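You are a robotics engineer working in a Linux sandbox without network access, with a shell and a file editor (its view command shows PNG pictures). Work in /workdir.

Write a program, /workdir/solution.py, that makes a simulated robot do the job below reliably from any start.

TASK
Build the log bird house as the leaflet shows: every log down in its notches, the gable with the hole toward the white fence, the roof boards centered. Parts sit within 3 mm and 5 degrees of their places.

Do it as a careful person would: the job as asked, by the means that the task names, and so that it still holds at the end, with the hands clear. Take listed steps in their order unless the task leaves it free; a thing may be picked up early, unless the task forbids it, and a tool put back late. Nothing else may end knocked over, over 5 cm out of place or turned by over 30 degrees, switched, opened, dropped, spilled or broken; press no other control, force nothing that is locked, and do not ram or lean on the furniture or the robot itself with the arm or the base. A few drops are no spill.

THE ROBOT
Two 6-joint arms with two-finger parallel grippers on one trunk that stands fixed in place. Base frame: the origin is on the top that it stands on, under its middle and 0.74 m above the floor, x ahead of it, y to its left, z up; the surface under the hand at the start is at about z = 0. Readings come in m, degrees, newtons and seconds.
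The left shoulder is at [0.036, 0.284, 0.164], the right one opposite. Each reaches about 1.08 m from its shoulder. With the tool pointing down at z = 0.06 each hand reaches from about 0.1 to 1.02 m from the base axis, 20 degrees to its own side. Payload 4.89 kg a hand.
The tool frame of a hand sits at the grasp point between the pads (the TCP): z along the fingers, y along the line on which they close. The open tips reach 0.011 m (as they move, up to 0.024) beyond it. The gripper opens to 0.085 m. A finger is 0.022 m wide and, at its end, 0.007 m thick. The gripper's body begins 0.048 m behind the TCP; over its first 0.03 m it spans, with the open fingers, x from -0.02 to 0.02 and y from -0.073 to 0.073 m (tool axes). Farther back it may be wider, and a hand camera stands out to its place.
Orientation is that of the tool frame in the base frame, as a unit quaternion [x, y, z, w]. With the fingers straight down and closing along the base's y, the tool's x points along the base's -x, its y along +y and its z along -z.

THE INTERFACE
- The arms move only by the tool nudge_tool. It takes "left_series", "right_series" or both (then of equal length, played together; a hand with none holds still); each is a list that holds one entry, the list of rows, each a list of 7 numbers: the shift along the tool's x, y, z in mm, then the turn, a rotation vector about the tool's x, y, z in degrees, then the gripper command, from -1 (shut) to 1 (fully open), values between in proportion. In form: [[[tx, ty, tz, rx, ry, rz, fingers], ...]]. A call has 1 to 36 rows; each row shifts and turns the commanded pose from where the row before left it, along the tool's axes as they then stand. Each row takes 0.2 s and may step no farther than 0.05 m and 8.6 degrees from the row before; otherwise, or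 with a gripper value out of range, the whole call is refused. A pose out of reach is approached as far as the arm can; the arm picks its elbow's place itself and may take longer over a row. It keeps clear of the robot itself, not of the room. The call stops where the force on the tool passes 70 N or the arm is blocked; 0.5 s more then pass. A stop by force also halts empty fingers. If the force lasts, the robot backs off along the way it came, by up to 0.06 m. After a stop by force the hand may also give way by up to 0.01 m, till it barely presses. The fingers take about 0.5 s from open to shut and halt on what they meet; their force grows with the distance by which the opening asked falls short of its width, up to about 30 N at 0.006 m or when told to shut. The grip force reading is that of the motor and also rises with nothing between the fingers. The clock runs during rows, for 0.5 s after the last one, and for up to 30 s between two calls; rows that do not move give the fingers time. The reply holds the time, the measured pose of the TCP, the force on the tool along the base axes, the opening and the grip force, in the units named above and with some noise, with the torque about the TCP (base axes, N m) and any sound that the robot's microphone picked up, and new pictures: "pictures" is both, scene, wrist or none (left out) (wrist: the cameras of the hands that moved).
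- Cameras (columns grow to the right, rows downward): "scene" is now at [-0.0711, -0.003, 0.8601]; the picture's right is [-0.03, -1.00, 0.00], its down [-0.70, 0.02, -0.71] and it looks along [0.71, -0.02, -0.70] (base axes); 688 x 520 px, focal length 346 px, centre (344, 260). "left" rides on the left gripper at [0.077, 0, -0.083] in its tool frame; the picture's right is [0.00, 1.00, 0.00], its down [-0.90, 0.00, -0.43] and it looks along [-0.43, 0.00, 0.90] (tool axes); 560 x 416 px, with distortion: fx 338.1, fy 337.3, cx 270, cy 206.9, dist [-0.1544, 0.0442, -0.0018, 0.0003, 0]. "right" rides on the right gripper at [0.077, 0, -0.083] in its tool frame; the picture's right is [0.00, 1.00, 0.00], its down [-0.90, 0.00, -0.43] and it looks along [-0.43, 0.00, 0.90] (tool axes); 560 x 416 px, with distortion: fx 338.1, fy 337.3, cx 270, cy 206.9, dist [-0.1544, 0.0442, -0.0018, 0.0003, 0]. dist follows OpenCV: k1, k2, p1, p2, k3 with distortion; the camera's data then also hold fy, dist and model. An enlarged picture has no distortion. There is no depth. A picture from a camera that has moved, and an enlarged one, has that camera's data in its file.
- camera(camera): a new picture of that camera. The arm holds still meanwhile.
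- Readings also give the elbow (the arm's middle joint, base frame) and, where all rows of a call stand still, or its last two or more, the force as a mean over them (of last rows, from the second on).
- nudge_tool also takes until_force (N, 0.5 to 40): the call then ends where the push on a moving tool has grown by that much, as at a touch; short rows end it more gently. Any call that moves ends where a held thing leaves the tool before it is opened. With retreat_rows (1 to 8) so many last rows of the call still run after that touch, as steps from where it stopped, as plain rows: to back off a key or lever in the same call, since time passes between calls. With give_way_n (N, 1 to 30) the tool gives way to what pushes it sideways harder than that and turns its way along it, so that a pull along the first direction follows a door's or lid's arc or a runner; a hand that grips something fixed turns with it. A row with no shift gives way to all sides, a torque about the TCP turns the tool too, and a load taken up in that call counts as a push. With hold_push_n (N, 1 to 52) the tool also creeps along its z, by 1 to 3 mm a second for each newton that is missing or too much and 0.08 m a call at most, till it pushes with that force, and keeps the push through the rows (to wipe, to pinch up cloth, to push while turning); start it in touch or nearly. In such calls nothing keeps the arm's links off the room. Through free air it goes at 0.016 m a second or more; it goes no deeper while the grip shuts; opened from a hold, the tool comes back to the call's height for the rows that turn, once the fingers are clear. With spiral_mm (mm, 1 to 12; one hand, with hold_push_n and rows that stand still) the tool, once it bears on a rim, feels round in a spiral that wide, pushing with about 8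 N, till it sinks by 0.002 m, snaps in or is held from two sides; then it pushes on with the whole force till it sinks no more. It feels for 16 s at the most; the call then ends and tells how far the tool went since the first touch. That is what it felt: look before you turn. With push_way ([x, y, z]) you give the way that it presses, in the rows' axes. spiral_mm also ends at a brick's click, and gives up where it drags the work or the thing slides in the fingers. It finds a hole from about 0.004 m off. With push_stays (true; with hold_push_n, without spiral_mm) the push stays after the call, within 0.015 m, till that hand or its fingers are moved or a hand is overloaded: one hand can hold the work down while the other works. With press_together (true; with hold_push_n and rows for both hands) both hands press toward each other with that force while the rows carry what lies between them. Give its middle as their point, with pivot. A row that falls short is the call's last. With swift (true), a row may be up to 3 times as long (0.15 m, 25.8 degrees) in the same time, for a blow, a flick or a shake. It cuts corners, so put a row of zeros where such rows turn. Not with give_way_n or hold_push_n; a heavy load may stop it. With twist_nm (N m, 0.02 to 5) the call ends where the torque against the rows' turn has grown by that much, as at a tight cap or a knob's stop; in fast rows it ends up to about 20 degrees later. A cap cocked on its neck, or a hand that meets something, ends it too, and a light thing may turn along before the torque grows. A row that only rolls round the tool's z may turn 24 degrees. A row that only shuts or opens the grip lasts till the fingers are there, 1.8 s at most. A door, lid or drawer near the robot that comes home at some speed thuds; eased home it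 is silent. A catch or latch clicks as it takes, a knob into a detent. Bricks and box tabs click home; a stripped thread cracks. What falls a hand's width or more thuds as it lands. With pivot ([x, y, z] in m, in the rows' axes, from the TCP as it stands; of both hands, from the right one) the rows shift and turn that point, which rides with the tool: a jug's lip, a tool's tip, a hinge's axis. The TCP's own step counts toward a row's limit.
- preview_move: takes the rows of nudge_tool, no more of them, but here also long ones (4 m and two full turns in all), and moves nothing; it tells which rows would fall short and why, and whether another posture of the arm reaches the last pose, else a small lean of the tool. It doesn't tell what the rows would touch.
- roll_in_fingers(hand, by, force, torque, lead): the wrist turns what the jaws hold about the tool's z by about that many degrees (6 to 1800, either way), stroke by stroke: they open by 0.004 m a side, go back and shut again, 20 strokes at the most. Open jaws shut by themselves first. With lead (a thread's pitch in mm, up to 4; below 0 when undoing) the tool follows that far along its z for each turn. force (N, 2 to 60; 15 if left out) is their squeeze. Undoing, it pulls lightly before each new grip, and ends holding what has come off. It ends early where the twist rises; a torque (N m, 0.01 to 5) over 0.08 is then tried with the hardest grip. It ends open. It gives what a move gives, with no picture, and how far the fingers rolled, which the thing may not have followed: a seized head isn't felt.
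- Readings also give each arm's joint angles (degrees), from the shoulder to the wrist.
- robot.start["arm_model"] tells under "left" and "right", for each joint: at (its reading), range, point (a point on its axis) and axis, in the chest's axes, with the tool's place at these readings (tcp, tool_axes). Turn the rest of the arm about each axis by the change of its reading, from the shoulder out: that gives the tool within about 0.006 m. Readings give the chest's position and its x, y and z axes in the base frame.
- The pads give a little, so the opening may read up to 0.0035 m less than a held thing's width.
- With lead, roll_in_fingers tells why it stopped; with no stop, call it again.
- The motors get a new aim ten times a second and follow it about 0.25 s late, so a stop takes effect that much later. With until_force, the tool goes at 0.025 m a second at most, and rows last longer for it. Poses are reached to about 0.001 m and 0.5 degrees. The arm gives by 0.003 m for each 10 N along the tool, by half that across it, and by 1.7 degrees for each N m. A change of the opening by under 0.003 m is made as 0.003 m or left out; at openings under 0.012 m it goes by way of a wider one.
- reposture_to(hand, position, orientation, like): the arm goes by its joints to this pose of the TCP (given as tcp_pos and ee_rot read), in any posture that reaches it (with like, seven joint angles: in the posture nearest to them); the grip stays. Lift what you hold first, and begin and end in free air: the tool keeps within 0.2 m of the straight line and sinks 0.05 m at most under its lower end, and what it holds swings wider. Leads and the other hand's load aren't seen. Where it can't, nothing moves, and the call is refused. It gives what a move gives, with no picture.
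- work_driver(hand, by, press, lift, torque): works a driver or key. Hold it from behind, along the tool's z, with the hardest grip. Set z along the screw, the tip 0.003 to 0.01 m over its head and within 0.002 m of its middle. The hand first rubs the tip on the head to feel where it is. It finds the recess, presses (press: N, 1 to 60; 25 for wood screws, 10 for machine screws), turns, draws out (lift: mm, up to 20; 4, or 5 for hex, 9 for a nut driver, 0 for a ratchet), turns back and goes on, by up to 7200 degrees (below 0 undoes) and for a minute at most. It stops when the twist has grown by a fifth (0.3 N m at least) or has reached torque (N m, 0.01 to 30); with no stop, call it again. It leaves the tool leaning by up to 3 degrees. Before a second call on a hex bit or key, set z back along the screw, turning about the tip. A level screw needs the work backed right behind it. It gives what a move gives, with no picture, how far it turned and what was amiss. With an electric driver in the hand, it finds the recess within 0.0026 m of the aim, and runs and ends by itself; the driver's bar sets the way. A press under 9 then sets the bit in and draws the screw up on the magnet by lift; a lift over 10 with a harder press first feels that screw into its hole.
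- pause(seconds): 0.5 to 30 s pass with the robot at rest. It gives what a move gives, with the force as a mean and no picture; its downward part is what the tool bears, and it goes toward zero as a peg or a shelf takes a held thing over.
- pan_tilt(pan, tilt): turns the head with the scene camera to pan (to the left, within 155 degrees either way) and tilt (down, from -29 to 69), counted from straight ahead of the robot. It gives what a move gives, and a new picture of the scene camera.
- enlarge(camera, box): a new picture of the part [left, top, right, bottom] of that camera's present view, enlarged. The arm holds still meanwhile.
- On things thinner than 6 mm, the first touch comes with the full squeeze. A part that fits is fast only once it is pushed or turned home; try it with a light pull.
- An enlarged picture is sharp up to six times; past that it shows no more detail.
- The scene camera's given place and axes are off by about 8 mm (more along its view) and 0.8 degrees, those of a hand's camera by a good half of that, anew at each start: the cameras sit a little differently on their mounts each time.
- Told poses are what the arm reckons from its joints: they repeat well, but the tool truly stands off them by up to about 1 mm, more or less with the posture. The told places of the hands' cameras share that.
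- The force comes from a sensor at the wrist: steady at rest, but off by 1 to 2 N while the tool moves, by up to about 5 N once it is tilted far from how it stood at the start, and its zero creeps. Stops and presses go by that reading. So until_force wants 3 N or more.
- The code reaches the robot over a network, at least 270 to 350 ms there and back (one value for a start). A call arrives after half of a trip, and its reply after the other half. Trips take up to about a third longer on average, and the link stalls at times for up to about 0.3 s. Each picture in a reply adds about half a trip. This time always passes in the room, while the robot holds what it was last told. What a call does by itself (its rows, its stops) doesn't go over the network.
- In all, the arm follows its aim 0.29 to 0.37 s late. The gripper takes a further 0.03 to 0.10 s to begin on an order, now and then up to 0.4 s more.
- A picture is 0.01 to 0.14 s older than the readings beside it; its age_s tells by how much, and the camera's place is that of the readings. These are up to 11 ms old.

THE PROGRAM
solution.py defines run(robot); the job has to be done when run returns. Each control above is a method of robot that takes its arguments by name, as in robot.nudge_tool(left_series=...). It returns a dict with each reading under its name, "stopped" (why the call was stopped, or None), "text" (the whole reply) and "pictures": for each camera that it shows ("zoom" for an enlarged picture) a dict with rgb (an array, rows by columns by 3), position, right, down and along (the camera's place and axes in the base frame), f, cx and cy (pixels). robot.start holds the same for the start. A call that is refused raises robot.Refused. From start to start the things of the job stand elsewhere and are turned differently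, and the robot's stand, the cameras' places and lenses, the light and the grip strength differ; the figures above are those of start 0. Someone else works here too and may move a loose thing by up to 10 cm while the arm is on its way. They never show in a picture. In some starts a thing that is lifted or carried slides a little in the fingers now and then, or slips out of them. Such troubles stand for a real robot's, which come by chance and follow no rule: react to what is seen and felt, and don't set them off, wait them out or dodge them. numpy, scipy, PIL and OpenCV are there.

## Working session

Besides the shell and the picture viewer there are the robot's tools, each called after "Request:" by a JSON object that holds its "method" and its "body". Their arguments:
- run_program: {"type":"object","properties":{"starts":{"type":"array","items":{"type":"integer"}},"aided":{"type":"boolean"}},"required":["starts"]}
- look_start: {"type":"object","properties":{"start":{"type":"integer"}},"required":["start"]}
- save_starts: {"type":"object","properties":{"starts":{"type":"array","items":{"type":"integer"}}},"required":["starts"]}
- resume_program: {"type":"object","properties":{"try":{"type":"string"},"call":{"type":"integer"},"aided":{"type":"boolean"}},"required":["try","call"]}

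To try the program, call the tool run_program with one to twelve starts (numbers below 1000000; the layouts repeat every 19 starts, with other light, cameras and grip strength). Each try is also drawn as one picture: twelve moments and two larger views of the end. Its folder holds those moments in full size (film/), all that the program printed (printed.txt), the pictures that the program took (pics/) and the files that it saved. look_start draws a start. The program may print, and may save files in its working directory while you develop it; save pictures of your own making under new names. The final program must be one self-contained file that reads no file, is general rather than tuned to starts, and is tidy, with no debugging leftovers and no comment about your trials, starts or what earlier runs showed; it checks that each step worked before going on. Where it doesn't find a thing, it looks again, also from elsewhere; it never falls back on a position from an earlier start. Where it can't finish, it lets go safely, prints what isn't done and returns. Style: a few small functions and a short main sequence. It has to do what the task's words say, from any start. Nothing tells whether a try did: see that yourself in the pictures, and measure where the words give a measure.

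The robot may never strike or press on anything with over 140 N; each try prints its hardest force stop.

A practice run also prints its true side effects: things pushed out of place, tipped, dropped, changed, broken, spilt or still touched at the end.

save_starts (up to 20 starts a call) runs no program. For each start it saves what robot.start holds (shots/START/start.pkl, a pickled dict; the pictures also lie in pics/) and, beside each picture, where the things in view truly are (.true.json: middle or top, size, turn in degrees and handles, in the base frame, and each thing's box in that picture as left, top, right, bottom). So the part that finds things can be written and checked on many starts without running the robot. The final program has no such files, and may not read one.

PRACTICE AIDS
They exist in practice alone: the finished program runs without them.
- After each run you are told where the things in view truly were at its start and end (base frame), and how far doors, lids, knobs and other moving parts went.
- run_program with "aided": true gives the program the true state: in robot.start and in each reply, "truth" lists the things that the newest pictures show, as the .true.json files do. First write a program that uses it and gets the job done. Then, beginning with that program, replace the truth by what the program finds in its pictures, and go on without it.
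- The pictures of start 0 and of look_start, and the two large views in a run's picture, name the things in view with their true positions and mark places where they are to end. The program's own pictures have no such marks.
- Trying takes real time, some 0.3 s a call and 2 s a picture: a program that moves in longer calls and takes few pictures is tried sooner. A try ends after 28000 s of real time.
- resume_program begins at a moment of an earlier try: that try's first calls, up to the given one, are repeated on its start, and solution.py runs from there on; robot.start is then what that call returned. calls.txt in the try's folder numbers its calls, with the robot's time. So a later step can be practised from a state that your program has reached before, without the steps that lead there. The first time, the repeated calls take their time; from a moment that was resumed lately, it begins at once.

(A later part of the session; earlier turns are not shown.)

```bash
cd /workdir; cat > dev/show.sh <<'E'
#!/bin/bash
# compact view of a run's dev log
grep -v "stand options\|^stands \|locate\|guesses" runs/$1/out.txt | sed 's/stopped in row \([0-9]*\).*\( short -\?[0-9]\)/row \1\2/; s/  */ /g; s/\[ /[/g; s/the commanded pose.*//' | cut -c1-${2:-200}
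E
bash dev/show.sh 017_start3 | head -60; echo ...; bash dev/show.sh 017_start3 330| sed -n '/ridge log call/,$p'; ls -l --time-style=full-iso runs/017_start3/{state.pkl,out.txt} runs/017_start11/{state.pkl,out.txt}
```

```text
calibration 6 [1.24 0.77 0.85 1.21 0.59 0.42] [-6.53 7.62 -0.14 0.05 0.01 0.25]
left mount [2.03 -1.67 -3.39 -0.19 -0.21 -0.1 ] [820.1 49.2 1.8]
calibration 6 [1. 0.67 0.56 0.58 0.54 0.79] [-1.21 -1.24 -0.31 0. -0.05 -0.14]
right mount [2.26 0.79 -8.85 0.51 0.48 0.02] [818.9 48. 1.6]
rail [-0. -634.4 0. ] 0.6747336489375969
loose 9 19 l [835. -169. -1.] 0.87 | s [684. -353. -5.] 0.90 | l [874. -125. -2.] 0.87 | s [645. -233. -2.] 0.88 | l [912. -226. 2.] 0.87 | r [906. 349. -0.] 0.90 | s [633. 41. 50.] 0.85 | g [681. 277
gable [681. 277. 73.2] 0.8756381221996671 ring 0.17281118
gable [608.6 264.3 -84.8] 0.9241816138002928 ring 0.66169906
 near long log [835.4 -169.3 -1. ] 0.0
 near short log [683.8 -353.1 -4.7] 0.0
 near long log [874.1 -125.4 -1.8] 0.1
 near short log [644.7 -233.2 -2.4] 0.0
 near long log [911.6 -226. 1.6] 0.0
 near roof board [905.9 349.1 -0.3] 0.1
 near short log [633.3 41.2 50.1] 0.0
 near gable [681. 277. 73.4] 0.0
 near short log [636. -119.9 62.3] 0.0
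 near long log [864.9 288.9 6.4] 0.0
 near long log [883.3 -447.2 57.3] 0.0
 near short log [588.4 -426.3 -22.8] 0.0
 near gable [609.2 263.9 -85.1] 0.0
 near roof board [853.6 229.9 0.8] 0.1
 near long log [922.9 -281.4 4.5] 0.0
 near roof board [690. 448.6 -24.2] 0.1
 near short log [696.2 -284.3 -5. ] 0.0
 near long log [904.3 -329.6 0.1] 0.0
 near roof board [1007.3 20.7 -79.9] inf
short log in layer 1 call 68
 cost 4.2 
 take right short log [683.8 -353.1 -4.7] +20/+35 lean 0
 match 0.90 [0.26 -0.07 0.49 -0. -0. 0.09]
 width 19.9 None
 held 0.89 w 19.9 [-0.64 0.47 -0.14 -0. -0.01 -0.18]
 put right short log in layer 1 [-60. 0. 33.]
 held 0.69 w 19.9 [0.04 0.08 -0.05 0. -0. 0.04]
 house 0.85 [819.9 48.5 1.6] [-0.18 -0.18 -0. ]
 held 0.73 w 19.9 [0.05 -0.07 0.05 0. 0. -0.1 ]
 house 0.78 [819.8 48.5 1.7] [-0.19 -0.22 0.02]
 down None short 2.6 [-0.4 1.6 0.4]
 home short 0.5 [-0.9 1.4 0.7]
 house 0.79 [819.6 48.4 1.6] [-0.18 -0.2 -0.06]
 seated 0.80 off 0.9 [-0.72 0.05 0.25 -0. -0. 0.29]
short log in layer 1 call 85
 cost 5.1 park
 take left short log [644.7 -233.2 -2.4] +0/+8 lean 0
 match 0.87 [0.09 0.02 0.66 0. 0.01 0.11]
 width 19.9 None
 held 0.82 w 19.9 [0.27 0.25 -0.08 -0. 0.06 0.04]
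 put left short log in layer 1 [60. 0. 33.]
 held 0.62 w 19.9 [0.01 -0.12 -0.1 -0. 0.04 -0.03]
 house 0.71 [818.9 48.6 1.8] [0.37 0.06 -0. ]
 held 0.70 w 19.9 [-0.01 -0.01 -0.01 -0. 0.04 -0.02]
 house 0.68 [819. 48.6 1.8] [0.28 0.13 -0. ]
 down None short 2.0 [0.4 -0.4 -0.3]
 home short 0.1 [-0.2 -0.6 0.3]
 house 0.71 [819. 48.5 1.7] [0.34 0.06 -0.02]
 seated 0.83 off 0.5 [0.21 0.01 0.27 -0.01 0.02 0.29]
long log in layer 1 call 124
 cost 0.0 
 take left long log [864.9 288.9 6.4] +0/+0 lean 0
...
ridge log call 356
 cost 0.1 
 take right long log [904.3 -329.6 0.1] +0/+8 lean 0
 match 0.91 [0.17 -0.03 0.36 -0. -0. -0.05]
 width 19.9 None
 held 0.91 w 19.9 [-0.29 0.46 -0.05 0. -0.03 -0.16]
 put right ridge log [0. 0. 146.]
 held 0.82 w 19.9 [0.14 0.02 0.21 -0. 0.03 0.01]
 house 0.78 [819.5 48.7 1.5] [-0.54 -0.26 0.18]
 held 0.76 w 19.9 [0. -0.05 0.09 0. 0.03 -0.04]
 house 0.77 [820. 48.6 1.6] [-0.57 -0.23 0.04]
 [call 368 t=947.0] stopped in row 10 (right hand): the force on the tool changed by as much as was asked; 
 down row 10 short 8.2 [0.8 0. -0.7]
 held 0.79 w 19.9 [-0.01 -0.02 0.1 -0. 0.04 0.02]
 house 0.80 [820. 48.9 1.5] [-0.21 -0.34 0.31]
 down None short 2.5 [0.6 -0.5 -0.9]
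 home short 1.0 [0.5 0. 0.5]
 house 0.82 [819.8 48.9 1.5] [-0.19 -0.35 0.33]
 seated 0.84 off 0.5 [0.29 -0.06 0.23 -0. -0.05 -0.15]
lower roof board call 375
 cost 0.1 
 take left roof board [690. 448.6 -24.2] -10/+0 lean 0
 match 0.95 [0.39 -0.52 -0.23 -0. 0.03 0.06]
 width 38.0 None
 held 0.90 w 38.0 [-0.53 0.21 -0.34 0. -0.01 0.09]
 put left lower roof board [0. 62. 116.]
 held 0.94 w 38.0 [0.05 -0.03 0.35 -0. 0.04 0.06]
 house 0.64 [819.4 47.8 1.6] [-1.05 -0.26 0.48]
 held 0.97 w 38.0 [0.03 0.02 0.23 -0. 0.04 -0. ]
 house 0.59 [819.5 50. 1.6] [-0.01 -0.06 0.38]
 held 0.97 w 38.0 [-0.06 0.01 0.09 -0. 0.03 0.02]
 house 0.64 [819.4 50.1 1.6] [0.16 -0.07 0.33]
 down None short 2.0 [-0.3 0. -0.1]
 home short 0.2 [-0.4 0. -0.8]
 house 0.60 [819. 50.8 1.7] [0.47 0.01 0.35]
 seated 0.95 off 1.8 [0.02 0.14 -0.91 -0.05 -0.5 -0.33]
lower roof board call 394
 cost 6.7 
 take left roof board [853.6 229.9 0.8] -30/-25 lean 0
 match 0.93 [0.63 -0.32 -0.15 -0. 0.03 0.16]
 width 38.0 None
 held 0.89 w 38.0 [0.79 0.11 -0.32 0. 0.04 -0.07]
 put left lower roof board [0. -62. 116.]
 held 0.88 w 38.0 [-0.08 -0.01 -0.05 0. 0.03 0.03]
 house 0.67 [819. 48.8 1.7] [0.51 -0.05 0.07]
 held 0.89 w 38.0 [-0.11 -0.02 0.1 -0. 0.03 -0.02]
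 house 0.63 [819. 48.8 1.7] [0.47 -0.08 0.06]
 down None short 3.0 [-1.7 -0.1 1.1]
 home short -0.4 [-2.2 -0.9 1.9]
 house 0.65 [819.1 48.7 1.7] [0.53 -0.09 0.07]
 seated 0.89 off 2.1 [-1.67 0.53 -0.78 0.03 0.06 -0.42]
upper roof board call 410
 cost 5.1 park
 take left roof board [905.9 349.1 -0.3] -10/+0 lean 0
 match 0.96 [-0.38 -0.34 0.15 0. 0.02 -0.03]
 width 38.0 None
 held 0.91 w 38.0 [0.3 0.28 -0.97 0. -0.07 0.24]
 put left upper roof board [0. 32. 140.]
 held 0.92 w 38.0 [0.01 0.22 0.66 -0. 0.08 -0.13]
 house 0.68 [819.6 49.7 1.2] [-0.1 -0.06 0.03]
 held 0.93 w 38.0 [-0.1 -0.22 -0.64 0. -0.04 0.11]
 house 0.63 [819.5 49. 1.6] [-0.4 -0.49 0.15]
 down None short 2.7 [0. 0.1 -0.5]
 home short -0.5 [0.4 0. -1. ]
 house 0.62 [819. 49.6 1.1] [0.13 -0.15 0.1 ]
 seated 0.87 off 0.6 [0. 0.03 -0.49 0. -0. 0.2 ]
upper roof board call 448
Looking again: no roof board can be reached.
loose 1 1 r [1008. 20. -82.] 0.62
upper roof board call 450
Looking again: no roof board can be reached.
-rw-r--r-- 1 agent agent 27596 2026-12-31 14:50:21.176728258 +0000 runs/017_start11/out.txt
-rw-r--r-- 1 agent agent  5115 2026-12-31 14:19:23.421528213 +0000 runs/017_start11/state.pkl
-rw-r--r-- 1 agent agent 23499 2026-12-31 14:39:45.488705024 +0000 runs/017_start3/out.txt
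-rw-r--r-- 1 agent agent  5115 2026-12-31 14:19:17.204309944 +0000 runs/017_start3/state.pkl
```

View /workdir/runs/017_start3/film.png

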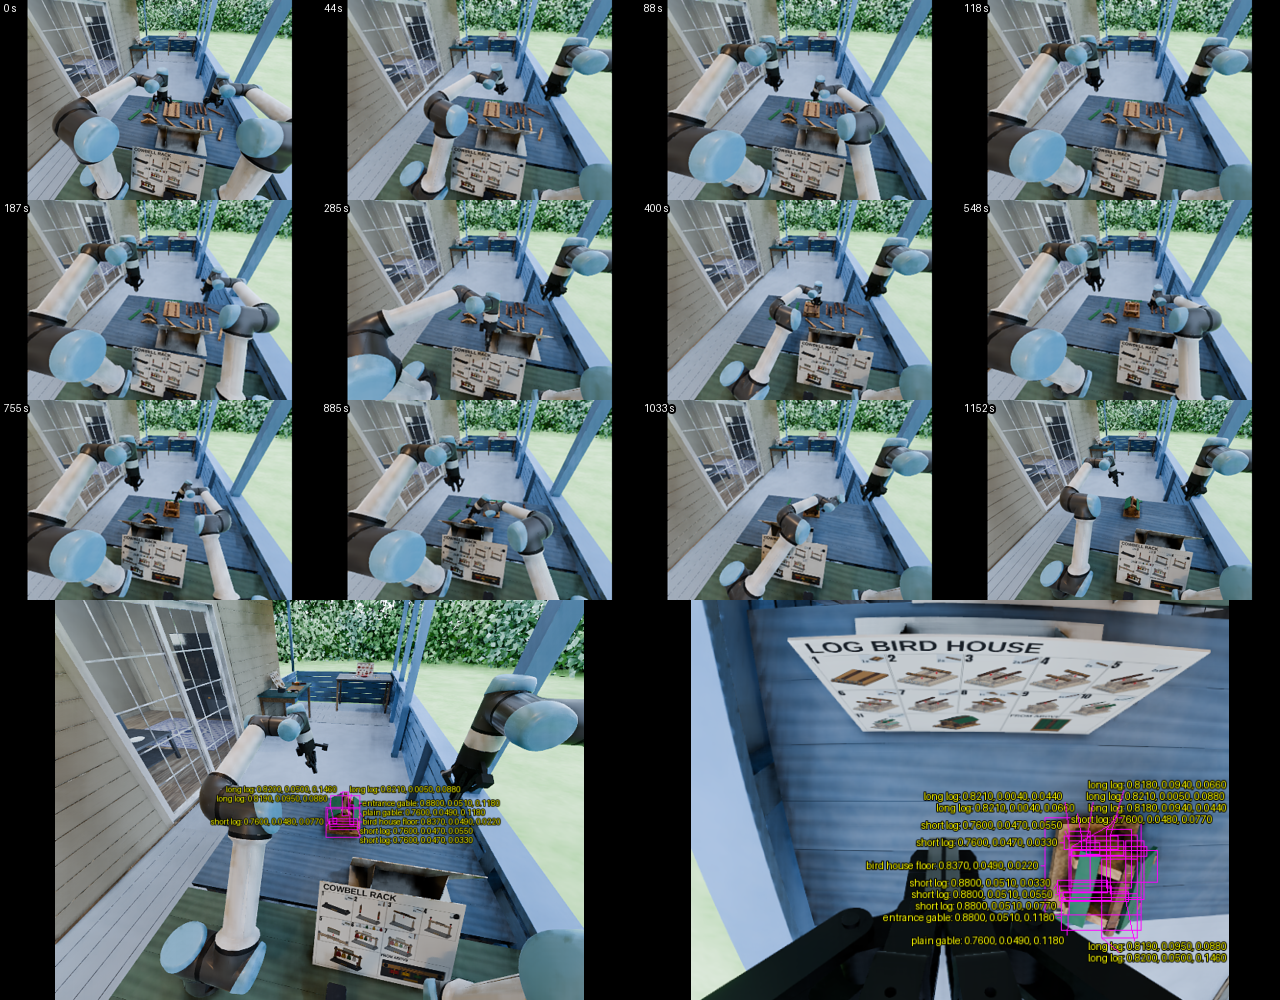

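```bash
cd /workdir; ls; ls dev src 2>/dev/null; wc -l src/* dev/src/* 2>/dev/null
```

```text
dev
pics
runs
shots
solution.py
src
start0
v
dev:
base0.py
boards.pkl
boards.py
build.py
card.py
card2.py
cards.pkl
dry.py
dryall.sh
feas.py
feas2.py
feas3.py
feas4.py
feas5.py
feas6.py
flib.py
hits.py
hook.py
kin0.py
lib.py
lift0.py
main0.py
main1.py
maps.py
mn.py
mounts0.pkl
probe.py
prof.py
rec.py
show.sh
src_v1
src_v2
survey0.py
svy.py
t1.py
t2.py
t3.py
t_cal.py
t_dim.py
t_dim2.py
t_find.py
t_stand.py
tt.py
view.py
why.py

src:
a_geometry.py
b_vision.py
c_robot.py
d_arm.py
e_plan.py
f_find.py
g_bench.py
h_choose.py
i_work.py
j_main.py
  208 src/a_geometry.py
  169 src/b_vision.py
  153 src/c_robot.py
  116 src/d_arm.py
  139 src/e_plan.py
  120 src/f_find.py
  233 src/g_bench.py
  146 src/h_choose.py
  190 src/i_work.py
   63 src/j_main.py
 1537 total
```

```bash
cd /workdir; cat src/a_geometry.py src/b_vision.py
```

```text
"""Builds the log bird house.

The hand cameras find the parts by fitting their shapes to the edges in the pictures. A box model of the
room keeps arms and hands clear and decides which hand takes a part and how. Lengths are in metres.
"""
import copy
import functools
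import itertools

import cv2
import numpy as np
from scipy.optimize import least_squares
from scipy.sparse.csgraph import shortest_path
from scipy.spatial import ConvexHull
from scipy.spatial.transform import Rotation

MM = 0.001
DEG = np.pi / 180
STEP_UNITS = np.repeat([MM, DEG], 3)


class Trouble(Exception):
    """A step that didn't work."""


# ---------------------------------------------------------------- poses (4 x 4 matrices)

def shift(x=0.0, y=0.0, z=0.0):
    pose = np.eye(4)
    pose[:3, 3] = x, y, z
    return pose


def twist(v):
    """The pose of a shift v[:3] and a rotation vector v[3:]."""
    pose = shift(*v[:3])
    pose[:3, :3] = cv2.Rodrigues(np.array(v[3:], float))[0]
    return pose


def untwist(pose):
    return np.r_[pose[:3, 3], Rotation.from_matrix(pose[:3, :3]).as_rotvec()]


def turn(axis, degrees):
    return twist(np.eye(6)[3 + 'xyz'.index(axis)] * degrees * DEG)


def inv(pose):
    return np.linalg.inv(pose)


def apply(pose, points):
    return points @ pose[:3, :3].T + pose[:3, 3]


def moved(frame, bodies):
    """Bodies are pairs of a shape and its pose."""
    return [(shape, frame @ pose) for shape, pose in bodies]


def unit(v):
    return v / np.linalg.norm(v, axis=-1, keepdims=True)


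def level(pose):
    """The nearest pose that stands upright on the table."""
    return shift(*pose[:2, 3]) @ turn('z', np.arctan2(pose[1, 0], pose[0, 0]) / DEG)


def between(a, b, step):
    """Poses on the straight way from a to b, about a step apart."""
    v = untwist(inv(a) @ b)
    count = 1 + int((np.linalg.norm(v[:3]) + 0.3 * np.linalg.norm(v[3:])) / step)
    return [a @ twist(v * (k + 1) / count) for k in range(count)]


def gap(a, b):
    """Distance and angle (degrees) between two poses."""
    cosine = ((a[:3, :3] * b[:3, :3]).sum() - 1) / 2
    return np.linalg.norm(a[:3, 3] - b[:3, 3]), np.arccos(min(1, max(-1, cosine))) / DEG


# ---------------------------------------------------------------- shapes

def block(x, y, z):
    """The corners of a box, from its ranges in mm."""
    return np.array(list(itertools.product(x, y, z))) * MM


def slab(outline):
    """The corners of an (x, z) outline in mm that is as thick as a log."""
    return np.array([(x, y, z) for x, z in outline for y in (-10, 10)]) * MM


class Shape:
    """A union of convex solids, with points along its edges and with boxes around it."""

    def __init__(self, solids, step=2.5 * MM, one_box=True):
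        self.solids, self.step = solids, step
        groups = [np.concatenate(solids)] if one_box else solids
        self.boxes = [((g.max(0) + g.min(0)) / 2, np.ptp(g, axis=0) / 2) for g in groups]

    def crate(self):
        """The shape of the boxes, with a little to spare."""
        return Shape([middle + (half + 2 * MM) * block(*[(-1000, 1000)] * 3) for middle, half in self.boxes])

    def faces(self):
        faces = [np.unique(ConvexHull(s).equations.round(7), axis=0) for s in self.solids]
        most = max(map(len, faces))
        return np.array([np.r_[f, f[[0] * (most - len(f))]] for f in faces], np.float32)

    def edges(self):
        """Rows of a point, the edge's direction and the normals of the two faces that meet there."""
        edges = np.array([row for solid in self.solids for row in self.edge_points(ConvexHull(solid))])
        for own, other in ((2, 3), (3, 2)):
            normal = edges[:, own]
            beyond = edges[:, 0] + unit(np.cross(np.cross(normal, edges[:, other]), normal)) * 0.2 * MM
            runs_on = self.holds(beyond - normal * 0.02 * MM) & ~self.holds(beyond + normal * 0.02 * MM)
            edges = edges[~runs_on]
        return edges

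    def skin(self):
        """Points on the boxes, about a centimetre apart."""
        points = []
        for middle, half in self.boxes:
            grid = np.array(list(itertools.product(*[np.linspace(-1, 1, 2 + int(h / 0.007)) for h in half])))
            points.append(middle + half * grid[abs(grid).max(1) == 1])
        return np.concatenate(points)

    def edge_points(self, hull):
        for i, neighbours in enumerate(hull.neighbors):
            for j in neighbours[neighbours > i]:
                first, second = hull.equations[[i, j], :3]
                if first @ second < 0.98:
                    a, b = hull.points[np.intersect1d(hull.simplices[i], hull.simplices[j])]
                    count = int(round(np.linalg.norm(b - a) / self.step))
                    for k in range(count):
                        yield a + (b - a) * (k + 0.5) / count, unit(b - a), first, second

    def heights(self, points):
        return np.tensordot(points.astype(np.float32), self.faces[..., :3], (-1, -1)) + self.faces[..., 3]

    def holds(self, points):
        return (self.heights(points).max(-1) < 0).any(-1)

    def hides(self, points, eye):
        """Which points lie behind the shape, seen from the eye."""
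        near, far = self.heights(points) + 0.05 * MM, self.heights(eye)
        share = near / (near - far + 1e-12)
        enter = np.where(near > 0, np.where(far < 0, share, 2), 0).max(-1)
        leave = np.where(far > 0, np.where(near < 0, share, -1), 1).min(-1)
        return (enter < leave).any(-1)


def log_shape(length, notch, bottom=-11):
    """An eight-sided log along x, with a notch above and below near either end."""
    def piece(*rings):
        return np.array([(x, sy * y, max(sz * z, bottom)) for x, ring in rings for y, z in ring
                         for sy in (-1, 1) for sz in (-1, 1)]) * MM

    full, eased, neck = [(10, 5.9), (5, 10.8)], [(10, 4.9), (5, 9.8)], [(10, 4.8), (9.2, 5.5)]
    inner, outer, end = notch - 10.6, notch + 10.6, length / 2
    solids = [piece((-inner, eased), (1 - inner, full), (inner - 1, full), (inner, eased))]
    for s in (-1, 1):
        solids.append(piece((s * inner, neck), (s * outer, neck)))
        solids.append(piece((s * outer, eased), (s * (outer + 1), full), (s * (end - 1), full), (s * end, eased)))
    return Shape(solids)


def gable_shape():
    """A gable along x; the origin is in the middle of its base."""
    def roof(x):
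        return x, EAVE[1] + (EAVE[0] - x) * np.tan(PITCH * DEG)

    half = [[(84, 0), (84, 18.9), (78.3, 18.9), EAVE, (EAVE[0], 0)],
            [(EAVE[0], 0), EAVE, roof(55.6), (55.6, 0)],
            [(55.6, 5.4), roof(55.6), roof(34.4), (34.4, 5.4)],
            [(34.4, 0), roof(34.4), roof(11.6), (10.6, 60.5), (10.6, 0)]]
    middle = slab([(-10.6, 0), (10.6, 0), (10.6, RIDGE_SEAT), (-10.6, RIDGE_SEAT)])
    return Shape([middle] + [slab([(s * x, z) for x, z in outline]) for outline in half for s in (-1, 1)], one_box=False)


def fence_shape():
    posts = [block((125.5, 130.5), (y - 2.5, y + 2.5), (22, 38)) for y in range(-75, 76, 25)]
    return Shape([block((125, 131), (-80, 80), (38, 43))] + posts)


EAVE, PITCH, RIDGE_SEAT = (73.9, 12.9), 38.0, 52.5
SHORT, LONG, GABLE = log_shape(150, 45), log_shape(180, 60), gable_shape()
BOARD = Shape([block((-90, 90), (-19, 19), (-4.5, 4.5))])

# The floor's origin is under the middle of the house, and its x points to the fence.
FLOOR = [(Shape([block((-100, 135), (-90, 90), (0, 22))]), shift()), (fence_shape(), shift())]
FLOOR += [(log_shape(180, 60, bottom=0), shift(0, y * MM, 22 * MM)) for y in (-45, 45)]

# A stand's origin is under the middle of its card's lower edge, and the card leans toward its x.
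STAND = [(Shape([block((0, 3), (-208, 208), (0, 306))], 8 * MM), shift(z=3 * MM) @ turn('y', 30)),
         (Shape([block((0, 195), (-208, 208), (0, 3))], 8 * MM), shift())]

# The porch rail's origin is under its inner edge; a post stands on it.
RAIL_TOP = [(Shape([block((400, 950), (-162, 0), (89, 90))], 10 * MM), shift())]
RAIL = [(Shape([block((-500, 1500), (-162, 0), (0, 90)), block((950, 1150), (-162, -20), (90, 1000))], one_box=False), shift())]
TABLE = [(Shape([block((-500, 1500), (-1500, 1500), (-500, 0))]), shift())]


# ---------------------------------------------------------------- pictures

FAINT, CLEARLY = 0.05, 8


class View:
    """A picture with its camera; screens are the (shape, pose) of what stands before the lens."""

    def __init__(self, picture, mount=np.eye(4), offset=np.zeros(3)):
        self.told = shift(*(picture['position'] + offset))
        axes = np.column_stack([picture['right'], picture['down'], picture['along']])
        self.told[:3, :3] = Rotation.from_matrix(axes).as_matrix()
        self.pose = self.told @ mount
        self.focal = np.array([picture['f'], picture.get('fy', picture['f'])])
        self.centre = np.array([picture['cx'], picture['cy']])
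        self.dist = picture.get('dist', np.zeros(5))
        self.rgb = cv2.GaussianBlur(picture['rgb'].astype(np.float32), (0, 0), 0.7)
        self.screens = []

    def project(self, points):
        local = apply(inv(self.pose), points)
        x, y = np.moveaxis(local[..., :2] / np.maximum(local[..., 2:], MM), -1, 0).clip(-1.5, 1.5)
        k1, k2, p1, p2 = self.dist[:4]
        r2 = x * x + y * y
        grow = 1 + k1 * r2 + k2 * r2 * r2
        bent = np.stack([x * grow + 2 * p1 * x * y + p2 * (r2 + 2 * x * x),
                         y * grow + p1 * (r2 + 2 * y * y) + 2 * p2 * x * y], -1)
        return bent * self.focal + self.centre

    def colours(self, pixels):
        return cv2.remap(self.rgb, pixels.astype(np.float32), None, cv2.INTER_LINEAR, borderMode=cv2.BORDER_REPLICATE)

    def shows(self, points, others=()):
        """Which points lie in the picture and behind nothing."""
        pixels = self.project(points)
        seen = ((pixels > 3) & (pixels < np.array(self.rgb.shape[1::-1]) - 4)).all(-1)
        for shape, pose in self.screens + list(others):
            back = inv(pose)
            seen[seen] = ~shape.hides(apply(back, points[seen]), apply(back, self.pose[:3, 3]))
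        return seen


class Outline:
    """The outline that bodies (shape, pose within the frame) have in a view, and the contrast across it."""

    def __init__(self, view, bodies, frame, others, reach):
        self.view, self.reach = view, reach
        placed = moved(frame, bodies)
        edges = np.concatenate([shape.edges @ pose[:3, :3].T + np.outer([1, 0, 0, 0], pose[:3, 3]) for shape, pose in placed])
        facing = np.einsum('nij,nj->ni', edges[:, 2:], unit(view.pose[:3, 3] - edges[:, 0]))
        edges = edges[(facing.min(1) < 0) & (facing.max(1) > 0)]
        outward = unit(edges[:, 2] + edges[:, 3])
        seen = view.shows(edges[:, 0], placed + list(others))
        points, along, outward = edges[seen, 0], edges[seen, 1], outward[seen]
        self.points = apply(inv(frame), points)
        self.pixels = view.project(points)
        normals = unit((view.project(points + along * MM) - self.pixels)[:, ::-1] * (1, -1) + 1e-9)
        self.normals = normals * np.sign(((view.project(points + outward * MM) - self.pixels) * normals).sum(1, keepdims=True))
        self.slopes = np.stack([self.offsets(frame @ twist(step)) for step in np.eye(6) * 1e-4], 1) / 1e-4
        self.contrast = self.measure() if len(points) else np.zeros((0, 4 * reach + 1))

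    def offsets(self, frame):
        """How far the outline moves outward, in pixels, with the bodies at another frame."""
        return ((self.view.project(apply(frame, self.points)) - self.pixels) * self.normals).sum(1)

    def measure(self):
        steps = np.arange(-2 * self.reach - 1, 2 * self.reach + 2) / 2
        rgb = self.view.colours(self.pixels[:, None] + self.normals[:, None] * steps[:, None])
        change = rgb[:, 2:] - rgb[:, :-2]
        tones = change @ np.array([[0.25, 0.25, 0.25], [1, 0, -1], [-0.7, 1.4, -0.7]]).T
        level = cv2.blur(rgb.mean(-1), (13, 1))[:, 1:-1]
        return np.linalg.norm(tones, axis=-1) / (level + 25)

    def nearest_edges(self, within):
        """For each point the offset to the clearest edge nearby, and how clear that is (0 to 1)."""
        c, rows = self.contrast, np.arange(len(self.contrast))
        steps = np.arange(1 - 2 * self.reach, 2 * self.reach) / 2
        peaks = c[:, 1:-1] * (c[:, 1:-1] >= c[:, :-2]) * (c[:, 1:-1] > c[:, 2:])
        best = (peaks * np.exp(-(steps / within) ** 2) * (abs(steps) <= 1.5 * within)).argmax(1)
        a, b, d = (c[rows, best + k] for k in range(3))
        offset = steps[best] + 0.25 * (a - d) / np.minimum(a - 2 * b + d, -1e-9)
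        strength = peaks[rows, best] * (abs(steps[best]) <= 1.5 * within)
        return np.where(strength > 0, offset, 0), strength ** 2 / (strength ** 2 + FAINT ** 2)


def scan(outlines, spread):
    """The step, among a grid over the three widest freedoms, that gathers the most contrast."""
    slopes = np.concatenate([o.slopes for o in outlines])
    contrast = np.concatenate([o.contrast for o in outlines]).astype(np.float32)
    keep = slice(None, None, 1 + len(slopes) // 700)
    slopes, contrast = slopes[keep], (contrast / (contrast + 3 * FAINT))[keep]
    travel = np.percentile(abs(slopes), 98, axis=0) * spread
    wide = np.argsort(-travel)[:3]
    halves = np.clip(np.ceil(travel[wide] / 1.5), 1, 9).astype(int)
    steps = np.zeros((np.prod(2 * halves + 1), 6))
    steps[:, wide] = list(itertools.product(*[np.linspace(-1, 1, 2 * h + 1) for h in halves])) * spread[wide]
    coarse = (travel[wide] / halves).max()
    contrast = cv2.dilate(contrast, np.ones((1, 2 * int(coarse / 1.5) + 1), np.uint8))
    columns = ((steps @ slopes.T) * 2 + contrast.shape[1] / 2).astype(np.int32).clip(0, contrast.shape[1] - 1)
    best = steps[contrast[np.arange(len(slopes)), columns].sum(1).argmax()]
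    narrower = spread.copy()
    narrower[wide] *= np.minimum(1, 2 / halves)
    return best, narrower, coarse


class Fit:
    """The frame, within spread (mm and degrees along its own axes) of a guess, that lays bodies on the pictures' edges.

    match is the share of their outline that has an edge under it; doubt is how loosely each freedom is held.
    """

    def __init__(self, views, bodies, guess, spread, others=()):
        spread = np.array(spread) * STEP_UNITS
        self.pose, self.match, self.support, self.doubt, self.outlines = guess, 0.0, -np.inf, spread, []
        left, coarse = spread, np.inf
        while coarse > 1.6:
            outlines = [Outline(v, bodies, self.pose, others, 60 if coarse > 4 else 16) for v in views]
            if sum(len(o.points) for o in outlines) < 20:
                return
            step, left, coarse = scan(outlines, left)
            self.pose = self.pose @ twist(step)
        for within in (2.5, 1.8, 1.2, 1.2):
            self.outlines = [Outline(v, bodies, self.pose, others, 5) for v in views]
            self.settle(within, untwist(inv(guess) @ self.pose), spread)

    def settle(self, within, strayed, spread):
        slopes = np.concatenate([o.slopes for o in self.outlines])
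        offsets, clear = np.concatenate([o.nearest_edges(within) for o in self.outlines], 1)
        step = np.zeros(6)
        for _ in range(4):
            weights = clear / (1 + ((offsets - slopes @ step) / (within / 2)) ** 2)
            normal = slopes.T @ (slopes * weights[:, None]) / 2 + np.diag(spread ** -2.0)
            step = np.linalg.solve(normal, slopes.T @ (weights * offsets) / 2 - strayed / spread ** 2)
        self.pose = self.pose @ twist(step)
        self.covariance = inv(normal)
        self.doubt = np.sqrt(np.diag(self.covariance))
        self.hits = clear * (abs(offsets - slopes @ step) < 1)
        self.match = self.hits.sum() / max(len(offsets), 20)
        self.support = (self.hits - 0.5).sum()


def locate(views, shape, expected, slight, wide, others=()):
    """The fit of a shape about where it is expected, or farther off where the pictures clearly say so."""
    near, far = (Fit(views, [(shape, shift())], expected, spread, others) for spread in (slight, wide))
    print('      locate %.0f %.0f' % (near.support, far.support), untwist(inv(expected) @ far.pose) / STEP_UNITS)  #D
    return far if far.support > near.support + CLEARLY else near


def calibrate(views, frame):
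    """How the camera truly sits on its mount, and the floor's frame, from views of the floor."""
    sightings = []
    for view in views:
        fit = Fit([view], FLOOR, frame, (16, 16, 8, 1.5, 1.5, 3))
        if fit.match > 0.45:
            noise = 4 * fit.covariance + np.diag(((0.5, 0.5, 0.5, 0.15, 0.15, 0.1) * STEP_UNITS) ** 2)
            sightings.append((view.told, inv(view.pose) @ fit.pose, inv(np.linalg.cholesky(noise))))
    usual = np.r_[(4.5, 4.5, 4.5, 0.45, 0.45, 0.45) * STEP_UNITS, (50, 50, 0.7, 0.2, 0.2, 10) * STEP_UNITS]

    def misses(x):
        floor = level(frame) @ twist(x[6:])
        return np.r_[x / usual, np.ravel([weigh @ untwist(inv(told @ twist(x[:6]) @ seen) @ floor) for told, seen, weigh in sightings])]

    best = least_squares(misses, np.zeros(12), loss='soft_l1', x_scale=usual)
    print('calibration', len(sightings), abs(best.fun[12:]).reshape(-1, 6).max(1), best.x[6:] / STEP_UNITS)  #D
    if (abs(best.fun[12:]).reshape(-1, 6).max(1) < 5).sum() < len(views) - 1:
        raise Trouble('the views of the floor do not agree')
    return twist(best.x[:6]), level(frame @ twist(best.x[6:]))
```

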